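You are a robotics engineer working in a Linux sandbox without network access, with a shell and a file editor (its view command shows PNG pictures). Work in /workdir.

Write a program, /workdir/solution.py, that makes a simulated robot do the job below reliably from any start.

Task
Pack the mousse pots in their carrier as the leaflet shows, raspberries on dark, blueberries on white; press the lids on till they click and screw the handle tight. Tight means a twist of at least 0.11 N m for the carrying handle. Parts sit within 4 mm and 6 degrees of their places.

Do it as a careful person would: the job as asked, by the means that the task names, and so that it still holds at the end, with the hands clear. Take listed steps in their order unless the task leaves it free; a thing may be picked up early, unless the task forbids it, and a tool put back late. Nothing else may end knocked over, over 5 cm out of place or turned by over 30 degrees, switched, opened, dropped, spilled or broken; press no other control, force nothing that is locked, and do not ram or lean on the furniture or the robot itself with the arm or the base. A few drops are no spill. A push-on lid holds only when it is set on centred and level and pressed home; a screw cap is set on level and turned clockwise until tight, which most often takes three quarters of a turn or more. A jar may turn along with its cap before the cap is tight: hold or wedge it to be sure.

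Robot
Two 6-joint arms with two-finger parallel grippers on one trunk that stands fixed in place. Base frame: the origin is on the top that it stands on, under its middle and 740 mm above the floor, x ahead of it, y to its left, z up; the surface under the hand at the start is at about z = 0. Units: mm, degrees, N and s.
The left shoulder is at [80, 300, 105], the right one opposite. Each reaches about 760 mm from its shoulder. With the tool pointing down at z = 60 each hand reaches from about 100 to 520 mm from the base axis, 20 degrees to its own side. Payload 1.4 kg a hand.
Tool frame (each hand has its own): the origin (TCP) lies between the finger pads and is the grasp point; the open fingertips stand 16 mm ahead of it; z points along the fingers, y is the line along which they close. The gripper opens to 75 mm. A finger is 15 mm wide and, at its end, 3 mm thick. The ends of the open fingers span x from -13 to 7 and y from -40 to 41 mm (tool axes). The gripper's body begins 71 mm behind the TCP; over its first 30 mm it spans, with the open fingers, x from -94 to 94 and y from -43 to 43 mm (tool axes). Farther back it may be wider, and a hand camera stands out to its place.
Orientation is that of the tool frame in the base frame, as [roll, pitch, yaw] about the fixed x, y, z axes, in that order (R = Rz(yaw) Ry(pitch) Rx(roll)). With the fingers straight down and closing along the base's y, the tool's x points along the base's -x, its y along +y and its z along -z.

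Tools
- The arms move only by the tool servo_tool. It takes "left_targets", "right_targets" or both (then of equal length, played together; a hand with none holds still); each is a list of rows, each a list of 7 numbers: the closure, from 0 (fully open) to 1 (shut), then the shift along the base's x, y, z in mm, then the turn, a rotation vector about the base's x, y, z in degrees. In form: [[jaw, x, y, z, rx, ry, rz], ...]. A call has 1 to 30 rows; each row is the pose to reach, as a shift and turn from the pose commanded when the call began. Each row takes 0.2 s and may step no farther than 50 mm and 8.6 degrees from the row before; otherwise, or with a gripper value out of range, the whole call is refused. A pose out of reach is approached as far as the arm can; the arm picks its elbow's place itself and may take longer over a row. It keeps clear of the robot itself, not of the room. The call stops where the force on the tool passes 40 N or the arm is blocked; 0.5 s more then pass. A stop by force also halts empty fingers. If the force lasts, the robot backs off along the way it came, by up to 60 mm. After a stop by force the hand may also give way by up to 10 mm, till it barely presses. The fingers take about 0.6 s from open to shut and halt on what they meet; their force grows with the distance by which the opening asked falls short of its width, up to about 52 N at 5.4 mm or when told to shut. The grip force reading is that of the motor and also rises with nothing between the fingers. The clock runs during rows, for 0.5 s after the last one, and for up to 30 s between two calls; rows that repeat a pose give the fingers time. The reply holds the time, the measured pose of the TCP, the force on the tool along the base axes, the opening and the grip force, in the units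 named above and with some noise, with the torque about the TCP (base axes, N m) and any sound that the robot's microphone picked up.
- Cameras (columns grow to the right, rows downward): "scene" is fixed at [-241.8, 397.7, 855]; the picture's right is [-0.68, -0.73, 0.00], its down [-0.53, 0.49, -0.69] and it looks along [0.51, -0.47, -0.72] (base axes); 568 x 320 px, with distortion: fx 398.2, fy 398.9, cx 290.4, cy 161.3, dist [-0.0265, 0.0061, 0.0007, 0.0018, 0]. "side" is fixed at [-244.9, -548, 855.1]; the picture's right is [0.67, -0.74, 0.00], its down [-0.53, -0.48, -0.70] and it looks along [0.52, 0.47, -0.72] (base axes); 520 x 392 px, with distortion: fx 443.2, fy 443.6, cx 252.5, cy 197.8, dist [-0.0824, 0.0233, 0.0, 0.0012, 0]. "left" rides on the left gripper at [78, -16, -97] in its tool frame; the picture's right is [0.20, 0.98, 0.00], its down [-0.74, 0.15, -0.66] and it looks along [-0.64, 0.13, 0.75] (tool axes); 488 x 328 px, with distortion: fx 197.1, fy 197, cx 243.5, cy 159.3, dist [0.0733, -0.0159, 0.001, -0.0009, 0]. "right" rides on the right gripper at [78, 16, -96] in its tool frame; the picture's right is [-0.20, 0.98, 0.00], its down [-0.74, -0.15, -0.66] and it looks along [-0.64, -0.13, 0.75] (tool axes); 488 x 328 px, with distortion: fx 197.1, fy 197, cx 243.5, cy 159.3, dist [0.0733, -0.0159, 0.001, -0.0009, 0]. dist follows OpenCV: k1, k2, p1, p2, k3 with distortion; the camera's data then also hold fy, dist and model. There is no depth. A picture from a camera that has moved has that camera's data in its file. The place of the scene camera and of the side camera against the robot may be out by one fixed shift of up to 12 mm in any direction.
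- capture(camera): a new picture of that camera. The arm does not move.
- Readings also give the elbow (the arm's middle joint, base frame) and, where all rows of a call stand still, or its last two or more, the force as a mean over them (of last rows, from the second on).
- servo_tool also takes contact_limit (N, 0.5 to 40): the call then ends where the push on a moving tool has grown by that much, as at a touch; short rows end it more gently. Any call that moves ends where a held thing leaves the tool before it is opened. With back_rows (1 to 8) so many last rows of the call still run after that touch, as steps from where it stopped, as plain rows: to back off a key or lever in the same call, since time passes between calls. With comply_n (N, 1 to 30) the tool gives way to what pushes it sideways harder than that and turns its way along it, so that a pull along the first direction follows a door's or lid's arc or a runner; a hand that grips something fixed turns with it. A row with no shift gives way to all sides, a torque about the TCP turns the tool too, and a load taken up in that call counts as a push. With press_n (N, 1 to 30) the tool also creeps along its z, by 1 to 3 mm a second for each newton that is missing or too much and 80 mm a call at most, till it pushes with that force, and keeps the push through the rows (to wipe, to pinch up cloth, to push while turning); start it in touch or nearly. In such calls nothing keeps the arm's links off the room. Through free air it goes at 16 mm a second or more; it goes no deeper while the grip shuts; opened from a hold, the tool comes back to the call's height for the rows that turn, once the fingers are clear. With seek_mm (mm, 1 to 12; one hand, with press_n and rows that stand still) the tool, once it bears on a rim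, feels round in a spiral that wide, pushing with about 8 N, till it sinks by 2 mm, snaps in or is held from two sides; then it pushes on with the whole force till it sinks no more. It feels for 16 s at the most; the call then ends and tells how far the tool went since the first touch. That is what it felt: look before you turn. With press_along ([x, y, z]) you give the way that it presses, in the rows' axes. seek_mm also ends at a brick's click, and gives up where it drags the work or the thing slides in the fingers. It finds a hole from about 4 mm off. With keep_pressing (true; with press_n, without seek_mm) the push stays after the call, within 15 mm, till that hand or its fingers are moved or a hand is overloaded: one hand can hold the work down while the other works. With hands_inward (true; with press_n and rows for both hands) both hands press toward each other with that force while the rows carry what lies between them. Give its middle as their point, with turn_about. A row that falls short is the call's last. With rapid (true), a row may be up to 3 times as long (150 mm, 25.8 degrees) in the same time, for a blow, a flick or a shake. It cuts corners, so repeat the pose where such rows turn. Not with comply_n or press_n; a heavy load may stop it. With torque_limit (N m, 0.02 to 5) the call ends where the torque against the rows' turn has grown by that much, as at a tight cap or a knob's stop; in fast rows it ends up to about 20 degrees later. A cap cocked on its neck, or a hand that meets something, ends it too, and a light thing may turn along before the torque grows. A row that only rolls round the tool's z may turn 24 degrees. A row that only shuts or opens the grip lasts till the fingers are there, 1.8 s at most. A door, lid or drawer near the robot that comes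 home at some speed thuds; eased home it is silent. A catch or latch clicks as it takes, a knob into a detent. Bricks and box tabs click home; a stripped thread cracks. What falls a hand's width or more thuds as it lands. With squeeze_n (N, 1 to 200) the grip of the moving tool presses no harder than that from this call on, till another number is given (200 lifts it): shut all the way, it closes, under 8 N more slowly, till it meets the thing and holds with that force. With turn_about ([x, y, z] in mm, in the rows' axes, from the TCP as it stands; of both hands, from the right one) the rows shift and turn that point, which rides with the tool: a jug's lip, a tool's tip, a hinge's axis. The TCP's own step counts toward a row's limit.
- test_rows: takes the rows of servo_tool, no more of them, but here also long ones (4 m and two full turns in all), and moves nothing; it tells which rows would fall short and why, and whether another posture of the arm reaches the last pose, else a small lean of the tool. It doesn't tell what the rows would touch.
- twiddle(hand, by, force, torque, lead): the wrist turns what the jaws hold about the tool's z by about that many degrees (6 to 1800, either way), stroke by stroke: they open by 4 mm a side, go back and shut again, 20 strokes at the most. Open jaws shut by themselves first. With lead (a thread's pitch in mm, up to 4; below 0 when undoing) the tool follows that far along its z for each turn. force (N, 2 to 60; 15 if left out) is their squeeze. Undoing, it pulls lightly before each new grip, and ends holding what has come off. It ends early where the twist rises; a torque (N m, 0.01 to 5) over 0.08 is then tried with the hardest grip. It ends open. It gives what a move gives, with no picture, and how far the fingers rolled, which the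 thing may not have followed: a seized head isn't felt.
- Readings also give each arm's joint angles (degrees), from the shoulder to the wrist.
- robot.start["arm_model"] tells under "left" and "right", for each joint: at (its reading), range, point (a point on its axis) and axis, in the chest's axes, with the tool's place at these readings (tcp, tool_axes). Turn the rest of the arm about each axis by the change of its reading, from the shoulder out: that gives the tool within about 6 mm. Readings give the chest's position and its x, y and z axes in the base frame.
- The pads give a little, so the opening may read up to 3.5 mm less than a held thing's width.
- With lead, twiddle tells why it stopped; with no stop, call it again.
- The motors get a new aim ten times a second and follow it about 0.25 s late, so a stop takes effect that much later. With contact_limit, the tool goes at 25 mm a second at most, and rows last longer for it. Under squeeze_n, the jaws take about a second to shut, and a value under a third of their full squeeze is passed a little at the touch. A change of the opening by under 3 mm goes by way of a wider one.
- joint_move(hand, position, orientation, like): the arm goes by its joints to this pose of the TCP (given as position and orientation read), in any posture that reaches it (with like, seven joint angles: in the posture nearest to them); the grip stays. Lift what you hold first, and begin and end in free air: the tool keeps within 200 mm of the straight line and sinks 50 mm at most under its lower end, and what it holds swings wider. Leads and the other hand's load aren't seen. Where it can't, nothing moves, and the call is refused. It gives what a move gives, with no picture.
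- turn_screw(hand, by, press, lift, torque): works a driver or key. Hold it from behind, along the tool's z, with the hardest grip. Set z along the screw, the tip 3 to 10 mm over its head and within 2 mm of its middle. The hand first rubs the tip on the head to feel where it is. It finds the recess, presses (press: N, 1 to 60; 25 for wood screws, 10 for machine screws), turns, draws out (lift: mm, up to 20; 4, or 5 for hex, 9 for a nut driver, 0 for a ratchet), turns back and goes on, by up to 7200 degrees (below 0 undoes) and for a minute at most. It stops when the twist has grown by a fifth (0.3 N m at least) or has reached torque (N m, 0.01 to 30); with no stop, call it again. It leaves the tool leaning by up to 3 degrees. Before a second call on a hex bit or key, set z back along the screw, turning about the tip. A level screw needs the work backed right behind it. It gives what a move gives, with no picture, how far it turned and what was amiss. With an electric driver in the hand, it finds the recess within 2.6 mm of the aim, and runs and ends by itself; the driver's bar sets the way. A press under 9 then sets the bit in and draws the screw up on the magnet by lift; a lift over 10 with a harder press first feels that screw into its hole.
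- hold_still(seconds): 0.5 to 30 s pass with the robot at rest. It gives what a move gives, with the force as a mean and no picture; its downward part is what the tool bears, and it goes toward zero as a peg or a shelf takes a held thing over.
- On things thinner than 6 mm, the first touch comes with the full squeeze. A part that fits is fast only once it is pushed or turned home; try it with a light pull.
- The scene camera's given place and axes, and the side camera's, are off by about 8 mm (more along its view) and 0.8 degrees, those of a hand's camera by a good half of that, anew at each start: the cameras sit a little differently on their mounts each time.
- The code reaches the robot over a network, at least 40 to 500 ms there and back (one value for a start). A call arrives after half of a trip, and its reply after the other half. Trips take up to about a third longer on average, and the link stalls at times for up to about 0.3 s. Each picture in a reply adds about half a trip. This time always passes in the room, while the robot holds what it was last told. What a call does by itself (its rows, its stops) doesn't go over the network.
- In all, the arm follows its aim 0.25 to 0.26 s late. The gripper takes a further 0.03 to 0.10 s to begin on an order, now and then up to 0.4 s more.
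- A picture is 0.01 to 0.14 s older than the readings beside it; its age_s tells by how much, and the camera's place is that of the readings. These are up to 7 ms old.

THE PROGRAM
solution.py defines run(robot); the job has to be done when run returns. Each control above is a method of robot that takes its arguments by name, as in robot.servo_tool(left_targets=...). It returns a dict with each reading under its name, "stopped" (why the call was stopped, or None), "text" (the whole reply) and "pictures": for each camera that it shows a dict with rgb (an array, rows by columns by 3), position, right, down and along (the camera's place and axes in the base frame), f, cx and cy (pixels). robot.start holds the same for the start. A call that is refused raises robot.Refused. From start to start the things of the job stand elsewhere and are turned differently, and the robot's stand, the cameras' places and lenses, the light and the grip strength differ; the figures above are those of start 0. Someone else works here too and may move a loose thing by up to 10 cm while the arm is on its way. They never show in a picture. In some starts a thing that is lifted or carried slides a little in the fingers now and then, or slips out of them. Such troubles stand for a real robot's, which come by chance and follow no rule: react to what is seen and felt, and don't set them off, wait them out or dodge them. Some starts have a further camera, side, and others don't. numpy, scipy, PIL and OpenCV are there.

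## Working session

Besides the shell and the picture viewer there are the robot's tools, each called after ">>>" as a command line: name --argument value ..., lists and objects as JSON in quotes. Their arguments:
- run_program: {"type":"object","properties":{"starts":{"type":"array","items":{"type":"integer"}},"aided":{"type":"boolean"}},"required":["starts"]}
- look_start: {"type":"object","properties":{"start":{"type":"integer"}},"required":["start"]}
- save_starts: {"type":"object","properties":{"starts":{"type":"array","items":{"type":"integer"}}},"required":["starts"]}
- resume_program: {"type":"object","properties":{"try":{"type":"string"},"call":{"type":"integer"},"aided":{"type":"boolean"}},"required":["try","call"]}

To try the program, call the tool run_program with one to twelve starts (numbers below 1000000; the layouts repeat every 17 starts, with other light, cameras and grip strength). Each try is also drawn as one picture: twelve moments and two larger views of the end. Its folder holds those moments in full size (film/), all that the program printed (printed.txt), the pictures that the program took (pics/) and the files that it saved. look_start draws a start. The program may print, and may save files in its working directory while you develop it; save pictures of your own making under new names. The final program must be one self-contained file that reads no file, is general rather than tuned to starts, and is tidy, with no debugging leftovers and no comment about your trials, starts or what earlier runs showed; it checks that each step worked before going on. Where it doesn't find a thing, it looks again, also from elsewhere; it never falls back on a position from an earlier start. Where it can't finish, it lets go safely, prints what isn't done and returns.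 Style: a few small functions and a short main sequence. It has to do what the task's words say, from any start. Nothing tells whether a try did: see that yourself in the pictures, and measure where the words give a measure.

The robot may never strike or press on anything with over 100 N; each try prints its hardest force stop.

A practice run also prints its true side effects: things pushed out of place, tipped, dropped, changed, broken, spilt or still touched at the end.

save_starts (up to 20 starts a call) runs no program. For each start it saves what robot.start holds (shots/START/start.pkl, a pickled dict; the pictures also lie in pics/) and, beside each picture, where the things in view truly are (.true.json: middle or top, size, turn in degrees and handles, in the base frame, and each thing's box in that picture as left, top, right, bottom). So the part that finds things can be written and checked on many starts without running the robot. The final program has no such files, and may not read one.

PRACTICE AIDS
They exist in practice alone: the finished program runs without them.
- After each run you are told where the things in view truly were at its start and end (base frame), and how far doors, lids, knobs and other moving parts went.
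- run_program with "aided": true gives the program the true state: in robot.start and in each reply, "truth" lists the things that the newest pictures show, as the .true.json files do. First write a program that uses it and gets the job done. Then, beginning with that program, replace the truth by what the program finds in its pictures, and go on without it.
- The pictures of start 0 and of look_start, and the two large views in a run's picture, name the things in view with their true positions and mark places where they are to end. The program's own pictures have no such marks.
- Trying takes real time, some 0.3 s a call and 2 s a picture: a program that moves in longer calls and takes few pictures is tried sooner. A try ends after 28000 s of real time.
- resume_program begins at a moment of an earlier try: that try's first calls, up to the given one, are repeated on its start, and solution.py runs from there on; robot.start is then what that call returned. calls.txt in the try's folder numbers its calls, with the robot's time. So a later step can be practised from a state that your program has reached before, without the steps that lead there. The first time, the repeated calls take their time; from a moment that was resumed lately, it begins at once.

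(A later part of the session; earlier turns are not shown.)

```bash
cd /workdir && cat n/c_arm.py n/h_plan.py
```

```text
# ---------------------------------------------------------------- arms

FRICTION = np.array([0.17, 0.55, 0.4, 0.25, 0.28, 0.3])  # how far each joint trails its aim
# The readings' errors, their mean and spread: joint zeros, sag of two joints, the tool's and the base's pose.
ERROR_MEAN = {hand: np.r_[np.zeros(6), 0.45, 0.25, -0.1, -0.27 * side, 0, 0.18 * side, -0.3, 0, -0.7, 0, 0, 0, -0.7, 0]
              for hand, side in SIDE.items()}
ERROR_SPREAD = np.r_[0.3, 0.3, 0.4, 2.5, 2.5, 2.5, 0.3, 0.4, 0.4, 0.3, 0.5, 0.2, 0.2, 0.2, 1, 1.3, 1, 0.2, 0.4, 0.3]
FINGERTIP = (0, 0, 16)
PARKED = np.array([0, -20, 50, 30, 0, 0.0])
ALOFT = np.array([0, -10, 85, 65, 0, 0.0])
CLEAR_HEIGHT = 150  # nothing that stands loose on the table is as high
HOVER = 45
STEADY_ELBOW = 52  # with a straighter elbow a loaded arm sways


class Trouble(Exception):
    """A step did not work."""


class Mishap(Trouble):
    """A step went so wrong that packed things may have been knocked."""


def hand_balls(hand, openings):
    """Centres and radii of balls that cover the fingers at each opening, the gripper's body, the camera and the wrist."""
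    edges = [[(6, 2.5, 14, 0), (5.7, 3.6, 5, 1), (5, 6, -14, 3), (3, 19, -49, 6), (3, 19, -66, 6)],
             [(-6.5, 2.5, 13.5, 0), (-12.5, 3, 5.5, 1), (-22, 4, -8, 3), (-37, 6, -29, 6), (-68, 12, -68, 12)]]
    finger = np.vstack([(0, 2.5, 16, 0), *(np.linspace(a, b, 3, False) for edge in edges for a, b in zip(edge, edge[1:]))])
    jaws = [(finger + (0, opening / 2, 0, 0)) * (1, side, 1, 1) for opening in np.atleast_1d(openings) for side in (1, -1)]
    body = [*product((-84, 0), range(-88, 89, 22), [-74], [14]), *product([-44], (-66, 0, 66), [-100], [40])]
    rest = [(78, -16 * SIDE[hand], -97, 28), (40, 0, -105, 22), (-44, 0, -125, 45), (-44, 0, -170, 50)]
    balls = np.vstack([*jaws, body, rest])
    return balls[:, :3], balls[:, 3]


def lifted(T, height=HOVER):
    """A tool pose moved upward, along the faces of the fingers."""
    up = (0, 0, 1) - T[2, 1] * T[:3, 1]
    return shift(*up * height / norm(up)) @ T


class Arm:
    """One arm with its camera, moved in true poses: its readings are corrected by `errors`."""

    def __init__(self, robot, hand):
        self.robot, self.hand, self.clicked = robot, hand, False
        self.read(robot.start)
        self.home = self.aim = self.q
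        self.opening, self.barred = 75, []
        self.held = self.in_hand = self.origin = None
        self.scene = self.other = self.board_hue = None
        self.mount = inv(forward(hand, self.q)) @ camera_pose(robot.start["pictures"][hand])
        self.set_errors(0)

    def read(self, reply):
        T = shift(*reply[self.hand + "_position"])
        T[:3, :3] = Rotation.from_euler("xyz", reply[self.hand + "_orientation"], degrees=True).as_matrix()
        self.q = inverse(self.hand, T)
        self.width, self.force = reply[self.hand + "_grip_width"], reply[self.hand + "_ft_force"]
        self.clicked |= "snap" in reply.get("heard", "")
        self.reply = reply

    def set_errors(self, scaled):
        self.errors = e = ERROR_MEAN[self.hand] + scaled * ERROR_SPREAD
        read, bent = (forward(self.hand, q)[:3, 3] for q in (self.home, self.home + self.bend(self.home)))
        self.tool_error = from_vector(e[8:14])
        self.base_error = shift(*read) @ from_vector(e[14:]) @ shift(*-bent)

    def bend(self, q):
        s = np.sin(link_angles(q))
        return self.errors[:6] + [0, self.errors[6] * (s @ (1, 0.5, 0.15)), 0, self.errors[7] * s[2], 0, 0]

    def pose_at(self, q):
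        return self.base_error @ forward(self.hand, q + self.bend(q)) @ self.tool_error

    def joints_for(self, T):
        q = inverse(self.hand, inv(self.base_error) @ T @ inv(self.tool_error))
        return q - self.bend(q - self.errors[:6])

    @property
    def pose(self):
        return self.pose_at(self.q)

    @property
    def span(self):
        return max(self.width, self.opening)

    def rows(self, aims):
        start = forward(self.hand, self.aim)
        poses = [forward(self.hand, q) for q in aims]
        jaw = 1 - self.opening / 75
        return np.array([[jaw, *(T - start)[:3, 3], *to_vector(T @ inv(start))[3:]] for T in poses])

    def send(self, control, aims, **options):
        try:
            return control(**{self.hand + "_targets": self.rows(aims).tolist()}, **options)
        except self.robot.Refused as refusal:
            raise Trouble(f"the robot refuses a move ({refusal})")

    def command(self, aims, **options):
        """Sends joint aims as they are; tells whether all of them were played."""
        steps = np.diff(self.rows([self.aim, aims[0]]), axis=0)[0]
        aims = [*between([self.aim, aims[0]], 1 + int(max(norm(steps[1:4]) / 45, norm(steps[4:]) / 8))), *aims[1:]]
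        for i in range(0, len(aims), 30):
            part = aims[i:i + 30]
            self.read(self.send(self.robot.servo_tool, part, **options))
            if self.held:
                self.check_hold()
            if self.reply["stopped"] or "out of reach" in self.reply["text"]:
                self.aim = self.q
                return False
            self.aim = part[-1]
        return True

    def check_hold(self):
        thing = self.held
        if self.width < 0.6 * KINDS[thing.kind].width:
            self.aim, self.held, thing.score = self.q, None, 0
            raise Mishap(f"the {thing.kind} slipped out of the fingers")
        thing.pose = self.pose @ self.in_hand

    def follow(self, path, **options):
        """Goes through joint angles, each joint aiming ahead by what its friction holds it back."""
        if min(map(margin, path)) < -2:
            raise Trouble(f"a pose is beyond the {self.hand} arm's reach")
        lead = np.clip(self.aim - self.q, -1.2 * FRICTION, 1.2 * FRICTION)
        self.aim, aims = self.q + lead, []
        for before, q in zip([self.q, *path], path):
            lead = np.clip(lead + 2 * (q - before), -FRICTION, FRICTION)
            aims.append(q + lead)
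        return self.command(aims, **options)

    def line(self, T, step=30, **options):
        """Goes straight to a pose, by at most step mm a row."""
        start = self.pose
        way = to_vector(inv(start) @ T)
        n = math.ceil(1.6 * max(norm(way[:3]) / step, norm(way[3:]) / 7) + 1e-6)
        return self.follow([self.joints_for(start @ from_vector(way * t)) for t in ease(n)], **options)

    def swing(self, q):
        """Goes to joint angles with all joints turning evenly."""
        poses = [forward(self.hand, stop) for stop in np.linspace(self.q, q, 11)]
        steps = np.array([to_vector(inv(a) @ b) for a, b in zip(poses, poses[1:])])
        n = math.ceil(16 * max(norm(steps[:, :3], axis=1).max() / 42, norm(steps[:, 3:], axis=1).max() / 7) + 1e-6)
        played = self.follow([self.q + (q - self.q) * t for t in ease(n)])
        if norm((self.pose - self.pose_at(q))[:3, 3]) > (45 if played else 25):
            raise Trouble(f"the {self.hand} arm was held up on its way")

    def raised(self, T):
        """The pose above T that is clear of everything, leaned and moved outward as far as the reach demands."""
        low = apply(T, FINGERTIP)
        if self.held:
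            low[2] = min(low[2], bottom(self.held.kind, T @ self.in_hand))
        up = shift(z=max(0, CLEAR_HEIGHT - low[2], CLEAR_HEIGHT + 25 - T[2, 3]))
        outward = shift(*low) @ turn(z=self.joints_for(T)[0])
        elbow = min(STEADY_ELBOW, self.joints_for(T)[2]) * bool(self.held)
        best, widest = T, -np.inf
        for lean, out in sorted(product(range(0, 75, 3), range(0, 151, 25)), key=sum):
            high = up @ outward @ shift(out) @ turn(y=-lean) @ inv(outward) @ T
            q = self.joints_for(high)
            if margin(q) > 2 and q[2] >= elbow:
                gap = self.gaps([high], self.span).min() if self.scene else np.inf
                if gap > 10:
                    return high
                if gap > widest:
                    best, widest = high, gap
        return best

    def gaps(self, poses, opening, without=None):
        """For each pose, how far each ball of the hand and forearm and each point of the load stays from everything."""
        centres, radii = hand_balls(self.hand, opening)
        if self.held:
            load = np.vstack([apply(self.in_hand, points[::8]) for points, _ in SHAPES[self.held.kind]])
            centres, radii, without = np.vstack([centres, load]), np.r_[radii, np.full(len(load), 3)], self.held
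        points = np.array([np.vstack([apply(T, centres), forearm(self.hand, self.joints_for(T))]) for T in poses])
        return self.scene.clearance(points, without) - np.r_[radii, 40, 40, 40]

    def route(self, T, *beyond):
        """The stops on a clear way to T, if it leads on beyond: straight if short, else over all and round what is tall."""
        up, over, end, *beyond = map(self.joints_for, (self.raised(self.pose), self.raised(T), T, *beyond))
        inward = -SIDE[self.hand]
        detours = [[], [(over[0], up)], [(up[0], over)], [((up[0] + over[0]) / 2, ALOFT)],
                   [(up[0], ALOFT), (over[0], ALOFT)], [(0, up), (0, ALOFT), (0, over)]]
        detours += [[(q[0] + swerve * inward, q) for q in (up, over)] for swerve in (15, 30)]
        routes = [[up, *(np.r_[facing, q[1:]] for facing, q in detour), over, end] for detour in detours]
        if self.scene:
            routes = [[end]] * bool(norm((self.pose - T)[:2, 3]) < (15 if self.held else 120)) + routes
            gaps = [self.gaps(map(self.pose_at, between([self.q, *stops], 10)), self.span).min() for stops in routes]
            least = min(self.gaps([self.pose, T], self.span).min() - 3, 0 if beyond else -8 if self.held else -15)
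            routes = [routes[i] for i in np.argsort(-np.minimum(gaps, 15), kind="stable") if gaps[i] > least]
        for stops in routes:
            aims = [*between([self.q, *stops], 25 // len(stops)), *beyond]
            if "fall short" not in self.send(self.robot.test_rows, aims)["text"]:
                return stops

    def reaches(self, *poses, play=3):
        """Whether the way through these poses is clear, with some play at its end."""
        end = self.joints_for(poses[-1])
        if any(abs(end - q).max() < 4 for q in self.barred):
            return False
        self.other.park()
        if self.route(*poses, *(shift(-play, side * play, -play) @ poses[-1] for side in (1, -1))):
            return True
        self.barred.append(end)
        return False

    def travel(self, T):
        stops = self.route(T)
        if not stops:
            raise Trouble(f"the {self.hand} arm finds no clear way")
        for stop in stops:
            if abs(stop - self.q).max() > 2:
                self.swing(stop)

    def park(self):
        if abs(self.q - PARKED).max() > 10:
            self.travel(self.pose_at(PARKED))

    def visit(self, T):
        self.other.park()
        self.travel(T)
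        self.barred = []

    def error(self, T):
        """How far the TCP, or the foot of the held thing, is from where it would be at T."""
        return ((self.pose - T) @ (self.in_hand if self.held else np.eye(4)))[:3, 3]

    def settle(self, T):
        """Corrects what is left of the way to a pose, and gives way if that makes the hand press on something."""
        for _ in range(5):
            if not 0.7 < norm(self.error(T) * (1, 1, 0.7)) < 10:
                break
            self.follow([self.joints_for(T)] * 2)
            if norm(self.force) > 5.5:
                say(self, 'PUSH', T)  #D
                self.follow([self.joints_for(shift(*np.clip(self.force, -8, 8)) @ self.pose)] * 2)
                break

    def align(self, T):
        self.line(T, 15)
        self.settle(T)
        say(self, 'entry', T)  #D

    def feel(self, T, limit=8):
        """Creeps to a pose, or till something holds the hand up; gives how far above it the hand stays."""
        for _ in range(2):
            if self.line(T, 6, contact_limit=limit):
                break
        short = self.error(T)[2]
        if short > 4:
            self.command([self.q])
        return short

    def grip(self, opening, **options):
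        self.opening = opening
        self.command([self.aim] * 3, **options)

    def look(self):
        self.read(self.robot.hold_still(seconds=0.5))
        picture = self.robot.capture(camera=self.hand)["pictures"][self.hand]
        view = View(picture, self.pose @ self.mount)
        view.arm, view.q = self, self.q
        view.free[212:] = 0
        view.hide(fingers(self.width), self.pose)
        if self.held:
            view.hide(SHAPES[self.held.kind], self.held.pose)
        return view


# ---------------------------------------------------------------- planning

# grasp: the tool in the thing's frame; goal: the thing's new pose; final: whether that is its seat.
Move = namedtuple("Move", "arm thing grasp opening goal final")
DICE = np.random.default_rng(0)
SPINS = np.array([turn(z=yaw) for yaw in range(0, 360, 10)])
GRIPS = [(22, 0, 0), (14, 0, 0), (12, 2, 1), (12, -2, 1), (8, 0, 1), (10, 4, 2.5), (10, -4, 2.5),
         (10, 0, 4.5), (8, 6, 4), (8, -6, 4), (8, 7, 5.5), (8, -6, 5.5), (10, 0, 7.5)]
LET_GO = 1.22  # opening, in widths of the held thing; any wider and the fingers would wedge in a pot's mouth


def efforts(arm, poses, opening, without=None, rise=HOVER):
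    """How awkward each pose is for a hand; infinite where it is out of reach or hemmed in."""
    costs = np.full(len(poses), np.inf)
    for i, T in enumerate(poses):
        if T[2, 2] < -0.3 and abs(T[2, 1]) < 0.5:
            q, high = arm.joints_for(T), arm.joints_for(lifted(T, rise))
            slack = min(margin(q), margin(high))
            if slack > 2:
                slant = 10 * (1 + T[2, :3] @ (0.26, 0, 0.97))
                elbow = (STEADY_ELBOW / min(q[2], high[2])) ** 6 + (min(q[1], 0) / 42) ** 4
                costs[i] = 2 / slack + slant + elbow + (q[4] / 45) ** 2 + (q[5] / 75) ** 2
    within = np.flatnonzero(costs < np.inf)
    if len(within):
        gaps = arm.gaps([poses[i] for i in within], opening, without)
        costs[within] += np.where(gaps.min(1) > 0, 0.2 * np.exp(-abs(gaps) / 6).sum(1) / np.size(opening), np.inf)
    return costs


def cheapest(costs, n):
    return [i for i in np.argsort(costs)[:n] if costs[i] < np.inf]


def look_at(arms, point, height, before, thing=None):
    """A list of one view of a point, with the TCP at a height and from another side than those before, or of none."""
    poses, costs = [], []
    for yaw, lean, aside in product(range(0, 360, 15), (-20, -10, 0, 10, 20, 30, 45), (0, 1)):
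        T = tool((0, 0, height), yaw, lean)
        eye, ray = apply(T, (78, 0, -97)), (T @ turn(y=lean / 8 - 22 + 7 * aside))[:3, 2]
        sight = ray * (point[2] - eye[2]) / ray[2]
        poses.append(shift(*(point - sight - eye)) @ T)
        again = sum(5 * np.exp(-(norm(point - sight - view.pose[:3, 3]) / 70) ** 2) for view in before)
        hidden = arms[0].scene.clearance(point - np.geomspace(9, 140, 12)[None, :, None] * sight / norm(sight), thing) < 8
        costs.append(again + 0.7 * hidden.sum() + norm(sight) / 60 + aside)
    costs = np.concatenate([efforts(arm, poses, 75, rise=0) + costs + (abs(arm.q - PARKED).max() < 10) for arm in arms])
    for i in cheapest(costs, 100):
        arm, T = arms[i // len(poses)], poses[i % len(poses)]
        if arm.reaches(T):
            arm.opening = 75
            arm.visit(T)
            return [arm.look()]
    return []


def free_spots(scene):
    """The roomiest level spot of each part of the board, with its distance from all things."""
    points = apply(scene.board, np.dstack([*np.mgrid[-125:126:14, -335:336:12], np.zeros((18, 56))]))
    room = np.minimum(box_distance(abs(apply(inv(scene.carrier), points)[..., :2]) - 88), 100)
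    for thing in scene.things:
        room = np.minimum(room, thing.distance(points))
    parts = [np.s_[i:i + 9, j:j + 8] for i in (0, 9) for j in range(0, 56, 8)]
    return [(points[part].reshape(-1, 3)[room[part].argmax()], room[part].max()) for part in parts if room[part].max() > 50]


def goals(scene, thing):
    """Where a thing may go, as (place, attitude, penalty): its seat, or a free spot to be gripped anew from."""
    if "berry" not in thing.kind or tilt(thing.pose) < 10:
        yield scene.carrier @ thing.seat, np.eye(4), 0
    tips = {"handle": [0], "lid": [0, 12, 24, 90], "dark pot": [0, 12, 24, 88], "white pot": [0, 12, 24, 88]}
    nearer = shoulder("left" if scene.carrier[1, 3] > 0 else "right")
    for (point, room), tip in product(free_spots(scene), tips.get(thing.kind, range(0, 181, 12))):
        detour = max(norm(point - nearer) - 430, 0) / 30 + norm(point - thing.middle) / 300 + (100 - room) / 40
        for signed in {tip, -tip}:
            yield shift(*point), resting(thing.kind, (0, 0), 0, signed), 7 + detour + tip / 6


def easiest_move(arms, thing, places, whim, room, aside, short):
    """The easiest way to grip a thing and set it down.

    The fingers open by `room` more than its width, and close `aside` of and `short` of the usual place on it.
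    """
    kind, queue, puts = KINDS[thing.kind], [], {}
    closing = kind.width + np.linspace(0, room, 3)
    for a, lean in product(range(2), range(-180, 180, 5)):
        grasp = tool((0, 0, kind.grip), 0, lean) @ shift(aside, 0, -kind.depth - short)
        poses = thing.pose @ SPINS @ grasp
        costs = efforts(arms[a], poses, closing, thing) + poses[:, :3, 0] @ whim[a]
        queue += [(costs[i] + place[2], a, lean, p, i, -1, grasp) for i in cheapest(costs, 8) for p, place in enumerate(places)]
    heapq.heapify(queue)
    arms[0].barred, arms[1].barred = [], []
    while queue:
        cost, a, lean, p, i, j, grasp = heapq.heappop(queue)
        arm, (place, attitude, penalty) = arms[a], places[p]
        if j < 0:
            if (a, lean, p) not in puts:
                puts[a, lean, p] = efforts(arm, place @ SPINS @ attitude @ grasp, LET_GO * kind.width, thing)
            for j in cheapest(puts[a, lean, p], 8):
                heapq.heappush(queue, (cost + puts[a, lean, p][j], a, lean, p, i, j, grasp))
            continue
        move = Move(arm, thing, SPINS[i] @ grasp, kind.width + room, place @ SPINS[j] @ attitude @ inv(SPINS[i]), not penalty)
        if all(arm.reaches(lifted(T @ move.grasp), T @ move.grasp, play=4 - short / 2) for T in (thing.pose, move.goal)):
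            print(f' plan {arm.hand} cost {cost:.1f} lean {lean} room {room} inset {aside},{short} goal {move.goal[:3,3].round()} tip {tilt(attitude):.0f} n {len(puts)}', *[arm.joints_for(T @ move.grasp).round() for T in (thing.pose, move.goal)])  #D
            return move


def plan(scene, arms, thing):
    """A move for a thing: with a narrower or shallower grip where it is hemmed in, and another one after a failure."""
    whim = DICE.normal(0, min(thing.failures, 4), (2, 3))
    places = list(goals(scene, thing))
    for n, grip in enumerate(GRIPS):
        if n == 2 and "berry" in thing.kind:  # however it lies, it can be lifted clear like an upright one
            thing.pose = shift(*thing.middle) @ shift(z=-KINDS[thing.kind].middle)
        if move := easiest_move(arms, thing, places, whim, *grip):
            return move
    raise Trouble(f"there is no way to grip the {thing.kind}")
```

```bash
cd /workdir && cat n/a_geo.py n/g_cal.py; cat tools/vw.py tools/pl.py tools/ds.py lg cl rs
```

```text
"""Packs the mousse pots, berries and lids into their carrier and screws its handle on.

Poses are 4x4 matrices in mm, angles are in degrees.  A thing's frame lies in the middle
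of its foot with z along its axis; the carrier's lies in the middle of its top.
"""
import heapq
import math
from collections import namedtuple
from itertools import product

import cv2
import numpy as np
from numpy.linalg import inv, norm
from scipy.linalg import block_diag
from scipy.optimize import least_squares
from scipy.spatial.transform import Rotation

# ---------------------------------------------------------------- geometry

SIDE = {"left": 1, "right": -1}
LIMITS = np.array([[-148, 148], [-88, 118], [26, 175], [-88, 88], [-88, 88], [-118, 118]])
LINKS = np.array([264, 252.2, 74])
ELBOW_CRANK = 13.77
WRIST_TO_TCP = (44, 0, 166.4)
DOWN = np.diag([-1.0, 1, -1, 1])


def shift(x=0, y=0, z=0):
    T = np.eye(4)
    T[:3, 3] = x, y, z
    return T


def turn(x=0, y=0, z=0):
    T = np.eye(4)
    T[:3, :3] = cv2.Rodrigues(np.radians([x, y, z]))[0]
    return T


def from_vector(v):
    return shift(*v[:3]) @ turn(*v[3:])


def to_vector(T):
    return np.r_[T[:3, 3], Rotation.from_matrix(T[:3, :3]).as_rotvec(degrees=True)]


def apply(T, points):
    return np.asarray(points, float) @ T[:3, :3].T + T[:3, 3]


def tilt(T):
    return math.degrees(math.acos(np.clip(T[2, 2], -1, 1)))


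def heading(v):
    return math.degrees(math.atan2(v[1], v[0]))


def tool(point, yaw, lean=0):
    """Tool at the point with its fingers down, swung by lean toward the heading yaw."""
    return shift(*point) @ turn(z=yaw) @ turn(y=-lean) @ DOWN


def shoulder(hand):
    return np.array([60, 300 * SIDE[hand], 105.0])


def link_angles(q):
    return np.radians([q[1], q[1] + q[2] - ELBOW_CRANK, q[1] + q[2] + q[3]])


def forward(hand, q):
    a = link_angles(q)
    wrist = shift(*shoulder(hand)) @ turn(z=q[0]) @ shift(20 + LINKS @ np.sin(a), 0, LINKS @ np.cos(a))
    return wrist @ turn(y=sum(q[1:4])) @ turn(x=-q[4]) @ turn(z=q[5]) @ shift(*WRIST_TO_TCP)


def forearm(hand, q):
    """The elbow, the bend just beyond it and the far end of the forearm."""
    a = np.radians([q[1], q[1] + q[2] - 90, q[1] + q[2]])
    links = np.c_[np.sin(a), 0 * a, np.cos(a)] * [[LINKS[0]], [60], [245]]
    return apply(shift(*shoulder(hand)) @ turn(z=q[0]) @ shift(20), links.cumsum(0))


def inverse(hand, T):
    """Joint angles for a tool pose; the elbow is past its limit where the arm is too short."""
    w = T[:3, 3] - T[:3, :3] @ WRIST_TO_TCP - shoulder(hand)
    A = turn(z=-heading(w)) @ T
    pitch = math.atan2(A[0, 2], A[2, 2]) % (2 * math.pi)
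    upper, fore, last = LINKS
    r, h = math.hypot(w[0], w[1]) - 20 - last * math.sin(pitch), w[2] - last * math.cos(pitch)
    c = min(max((r * r + h * h - upper**2 - fore**2) / (2 * upper * fore), -1), 1)
    q2 = math.atan2(r, h) - math.atan2(fore * math.sqrt(1 - c * c), upper + fore * c)
    q3 = math.acos(c) + math.radians(ELBOW_CRANK)
    q5, q6 = math.asin(min(max(A[1, 2], -1), 1)), math.atan2(A[1, 0], A[1, 1])
    return np.degrees([math.atan2(w[1], w[0]), q2, q3, pitch - q2 - q3, q5, q6])


def margin(q):
    """Degrees left to the nearest joint limit."""
    return min((q - LIMITS[:, 0]).min(), (LIMITS[:, 1] - q).min())


def between(stops, n):
    return np.vstack([np.linspace(a, b, n + 1)[1:] for a, b in zip(stops, stops[1:])])


def ease(n):
    return (1 - np.cos(np.pi * np.arange(1, n + 1) / n)) / 2


# ---------------------------------------------------------------- calibration

def look_from(arm, point, yaw, roll=0):
    """A picture from high over a point, or from as near to it as the arm comes with ease."""
    away = (point - shoulder(arm.hand)) * (1, 1, 0)
    point = point + away * (np.clip(norm(away), 180, 470) / norm(away) - 1)
    arm.visit(arm.raised(tool(point, yaw) @ turn(x=roll)))
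    return arm.look()


def survey(arm):
    side = SIDE[arm.hand]
    stops = (300, 240, 85), (330, 280, 10), (280, 280, -85), (240, 90, -130), (270, 90, 20)
    return [look_from(arm, np.array([x, y * side, 0]), yaw * side) for x, y, yaw in stops]


def calibrate_mount(arm):
    """Finds where the camera sits on the hand from the outline of the fingers."""
    arm.travel(tool(shoulder(arm.hand) + (300, 0, 225), 0, 60))
    view = arm.look()
    view.free[:250] = 1
    shape = fingers(75)
    guess = slide(view, shape, arm.pose, 20)
    arm.mount = inv(fit([view], shape, guess, (12, 12, 12, 7, 7, 7), guess, (12, 8, 5, 3, 2, 2))[0]) @ view.pose


def carrier_views(arm, carrier, views):
    """Looks at the carrier from several sides; gives the joint angles and its pose in the camera for each."""
    centre, sights = carrier[:3, 3], []
    toward = heading(centre - shoulder(arm.hand))
    for yaw, back, z, roll in ((-60, 40, 0, 0), (-30, 110, 0, 12), (0, 20, 210, -12), (0, 130, 0, 0), (30, 60, 200, 12), (60, 60, 0, 0)):
        view = look_from(arm, apply(shift(*centre[:2]) @ turn(z=toward + yaw), (-back, 0, z)), toward + yaw, roll)
        shape = SHAPES["carrier"]
        seen, found = fit([view], shape, slide(view, shape, carrier, 24), (40, 40, 40, 10, 10, 10), None, (12, 8, 5, 3, 2, 2))
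        print('cal', arm.hand, round(found, 2), to_vector(inv(carrier) @ seen).round(1))  #D
        if found > 0.55:
            sights.append((arm.q, inv(arm.pose) @ seen))
        views.append(view)
    return sights


def calibrate_arms(arms, sights, carrier):
    """Finds the errors of both arms' readings that make all their sights of the level carrier agree."""
    def placed(x):
        return carrier @ shift(x[0], x[1]) @ turn(z=x[2])

    def misfit(x):
        out, back = [x[3:]], inv(placed(x))
        for arm, errors in zip(arms, np.split(x[3:], 2)):
            arm.set_errors(errors)
            out += [to_vector(back @ arm.pose_at(q) @ T) / (0.6, 0.6, 0.6, 0.2, 0.2, 0.2) for q, T in sights[arm]]
        return np.concatenate(out)

    x = least_squares(misfit, np.zeros(3 + 2 * len(ERROR_SPREAD)), method="lm", ftol=1e-3).x
    r = misfit(x)  #D
    print('calib', x.round(1), r[40:].reshape(-1, 6).std(0).round(2))  #D
    if min(map(len, sights.values())) < 4 or abs(misfit(x)).max() > 5:
        raise Trouble("the views of the carrier don't agree")
    return placed(x)


def get_bearings(arms):
    """Looks over the table with both hands, calibrates them on the carrier, and gives the scene."""
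    views = []
    for arm in arms:
        arm.set_errors(0)
        if arm.pose[2, 3] < CLEAR_HEIGHT:
            arm.line(arm.raised(arm.pose), 15)
        calibrate_mount(arm)
    for arm in arms:
        views += survey(arm)
        arm.board_hue = board_hue([view for view in views if view.arm is arm])
    carrier = find_carrier(views)
    carrier = calibrate_arms(arms, {arm: carrier_views(arm, carrier, views) for arm in arms[::-1]}, carrier)
    for view in views:
        view.pose = view.arm.pose_at(view.q) @ view.arm.mount
    scene = arms[0].scene = arms[1].scene = Scene(views, carrier)
    return scene


# vw.py RUN:i,j,k[@x,y,z][/mm] ... : crops round the tagged thing (or a point), overlay of believed pose
from ds import *
import sys,re
ims=[]
for a in sys.argv[1:]:
    m=re.match(r'([^:]+):([\d,]+)(?:@([-\d,]+))?(?:/(\d+))?',a); V,arms,d=load2(m[1],align=False)
    for i in map(int,m[2].split(',')):
        v=V[i]; tag=v.tag
        c=np.array(eval(m[3]),float) if m[3] else apply(tag[2],(0,0,KINDS[tag[1]].middle))
        ims.append(crop(v,c,int(m[4] or 110),240,[(SHAPES[tag[1]],tag[2])] if tag else [],f'{m[1][9:]} v{i} {tag and tag[0]}'))
n=min(5,len(ims))
while len(ims)%n: ims.append(ims[0]*0)
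cv2.imwrite('v/a.png',np.vstack([np.hstack(ims[i:i+n]) for i in range(0,len(ims),n)])[...,::-1])
# pl.py RUN:VIEW ... : plan from the state at a view
from ds import *
import time
class R:
    Refused=KeyError
    def test_rows(s,**k): return {'text':''}
def state(run,i):
    d=pickle.load(open(f'runs/{run}/data.pkl','rb')); st=d['views'][i]['state']; sc=Scene.__new__(Scene)
    sc.carrier,sc.board,sc.room,sc.things=st['carrier'],d['board'],d['room'].astype('f4'),[]
    for (k,P,s,seat),pl in zip(st['things'],sum(LEAFLET.values(),[])):
        t=Thing(k,pl); t.pose,t.score,t.packed=P,s,seat is not None; sc.things.append(t)
    arms=[]
    for x in d['arms']: a=Arm.__new__(Arm); a.__dict__.update(x); a.robot=R(); a.scene=sc; a.held=None; a.q=a.aim=PARKED; arms.append(a)
    arms[0].other,arms[1].other=arms[::-1]
    return sc,arms
if __name__=='__main__':
  for a in sys.argv[1:]:
    run,i=a.split(':'); sc,arms=state(run,int(i)); th=[t for t in sc.things if not t.packed][0]; t0=time.time(); print(a,th.kind,th.middle.round(1),round(tilt(th.pose)))
    try: m=plan(sc,arms,th); T=th.pose@m.grasp; print('   yaw',round(heading(T[:,1])-90),'lean',round(tilt(DOWN@T)),'gap',m.arm.gaps([T],m.opening,th).min().round(1))
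    except Trouble as e: print(e)
    print('   t',round(time.time()-t0,1))
from old import *
import warnings; warnings.simplefilter('ignore')
def load2(run,align=True,upto=None):
    d=pickle.load(open(f'runs/{run}/data.pkl','rb')); arms={}
    for x in d['arms']: a=Arm.__new__(Arm); a.__dict__.update(x); a.clicked=False; arms[a.hand]=a
    fs=sorted([f for f in glob.glob(f'runs/{run}/pics/*.png') if '/000_' not in f],key=lambda f:int(f.split('/')[-1].split('_')[0]))
    G=np.eye(4)
    if 'carrier' not in d: d['carrier']=[s for s in d['views'] if s['state']][0]['state']['carrier']
    if align and d.get('truth'): G=shift(*(tpose(things(d['truth'],'carrier')[0])-d['carrier'])[:3,3])
    V=[]
    for s,f in list(zip(d['views'],fs))[:upto]:
        a=arms[s['hand']]; assert s['hand'] in f; P=G@a.pose_at(s['q'])
        v=View(dict(s['lens'],rgb=cv2.imread(f)[...,::-1].copy()),P@a.mount); v.free[212:]=0; v.hide(fingers(s['width']),P)
        v.arm=a; v.q=s['q']; v.tool=P; v.truth=s['truth']; v.tag=s['tag']; v.state=s.get('state'); v.G=G; v.n=s['n']; v.file=f; v.width=s['width']; V.append(v)
    T={}
    for v in V[2:24]:
        for t in v.truth or []: T[(t['name'],tuple(np.round(np.array(t['centre'])/8)))]=t
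    d['all']=list(T.values()); return V,arms,d
SURVEYS=[f'014_start{n}' for n in(17,18,19,20,22,23,25,26,28,30,31,32)]
def show(v,k=1,g=.75): return cv2.resize((((v.picture['rgb']/255.)**g)*255).astype('u1'),None,fx=k,fy=k,interpolation=cv2.INTER_CUBIC)
def crop(v,c,mm,size=200,shapes=(),text=''):
    u=v.pixels(np.array(c,float)); k=size/(mm*197/max(apply(inv(v.pose),c)[2],30))
    im=cv2.warpAffine(show(v),np.array([[-k,0,size/2+u[0]*k],[0,-k,size/2+u[1]*k]]),(size,size),flags=cv2.INTER_CUBIC)
    for (sh,T),col in zip(shapes,[(0,255,0),(255,0,255),(0,255,255)]*9):
        for p in v.contours(sh,T)[1]: cv2.circle(im,tuple(np.round(size/2-(p-u)*k).astype(int).tolist()),0 if size<250 else 1,col,-1)
    cv2.putText(im,text,(2,12),0,.42,(255,255,0)); return im
#!/bin/sh
# lg RUN FROM_STEP_INDEX TO : condensed log of steps
f=runs/$1/log.txt; [ -f $f ] || f=runs/$1/printed.txt
awk -v a=$2 -v b=${3:-$2} '/^STEP/{n++} n>=a && n<=b' $f | grep -v "${HIDE:-carrier s\| entry \| round }" | sed 's/ hand out of reach, approached as far as the arm can//; s/snaps 0//; s/  */ /g' | awk '!/ seen | seat /{if(l)print l; l=""; print; next} {l=$0}' | awk '/!/{if(p++>1)next; print; next} {p=0; print}' | cut -c1-${W:-150}
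#!/usr/bin/env python3
# cl RUN a b : list calls
import pickle,sys,numpy as np
np.set_printoptions(suppress=True,precision=1,linewidth=200)
exec(open('n/a_geo.py').read())
s=open('n/x_aid.py').read(); exec(s[s.index('STD='):s.index('def say')])
C=pickle.load(open(f'runs/{sys.argv[1]}/calls.pkl','rb')); last=None
for n in range(int(sys.argv[2]),int(sys.argv[3])+1):
    name,k,r=C[n]
    if name=='servo_tool':
        h=list(k)[0][:-8]; R=np.array(k[h+'_targets']); T=shift(*r[h+'_position']); T[:3,:3]=Rotation.from_euler('xyz',r[h+'_orientation'],degrees=True).as_matrix()
        print(' '.join(f"{n} {h[0]} {len(R)}r {R[-1,1:4]} {list(k.values())[1:] or ''} t{r['time_s']} p{T[:3,3]} q{inverse(h,T)} F{np.array(r[h+'_ft_force'])} w{r[h+'_grip_width']} {extra(r)[:110]}".split()).replace('[ ','[').replace(' ]',']'))
    elif name!=last and name!='hold_still': print(n,name)
    last=name
#!/usr/bin/env python3
# rs RUN VIEW [exp] : build solution.py that resumes after that view; exp file defines go(robot,scene,arms,arm)
import sys,pickle,zlib,base64,os
run,i=sys.argv[1],int(sys.argv[2]); d=pickle.load(open(f'runs/{run}/data.pkl','rb')); v=d['views'][i]
S=dict(arms=d['arms'],board=d['board'],room=d['room'],state=v['state'],hand=v['hand'],n=v['n'])
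os.system('./mk')
exp=open(f'n/exp/{sys.argv[3]}.py').read()
open('solution.py','a').write(f'''
{exp}
def run(robot):
    import zlib,base64,traceback
    robot=Spy(robot); S=pickle.loads(zlib.decompress(base64.b64decode({base64.b64encode(zlib.compress(pickle.dumps(S)))})))
    scene,arms=restore(robot,S)
    try: go(robot,scene,arms,[a for a in arms if a.hand==S['hand']][0])
    except Exception: print(traceback.format_exc())
    dump(robot,arms)
''')
print('call',v['n'],v['hand'],v['tag'] and v['tag'][:2])
```

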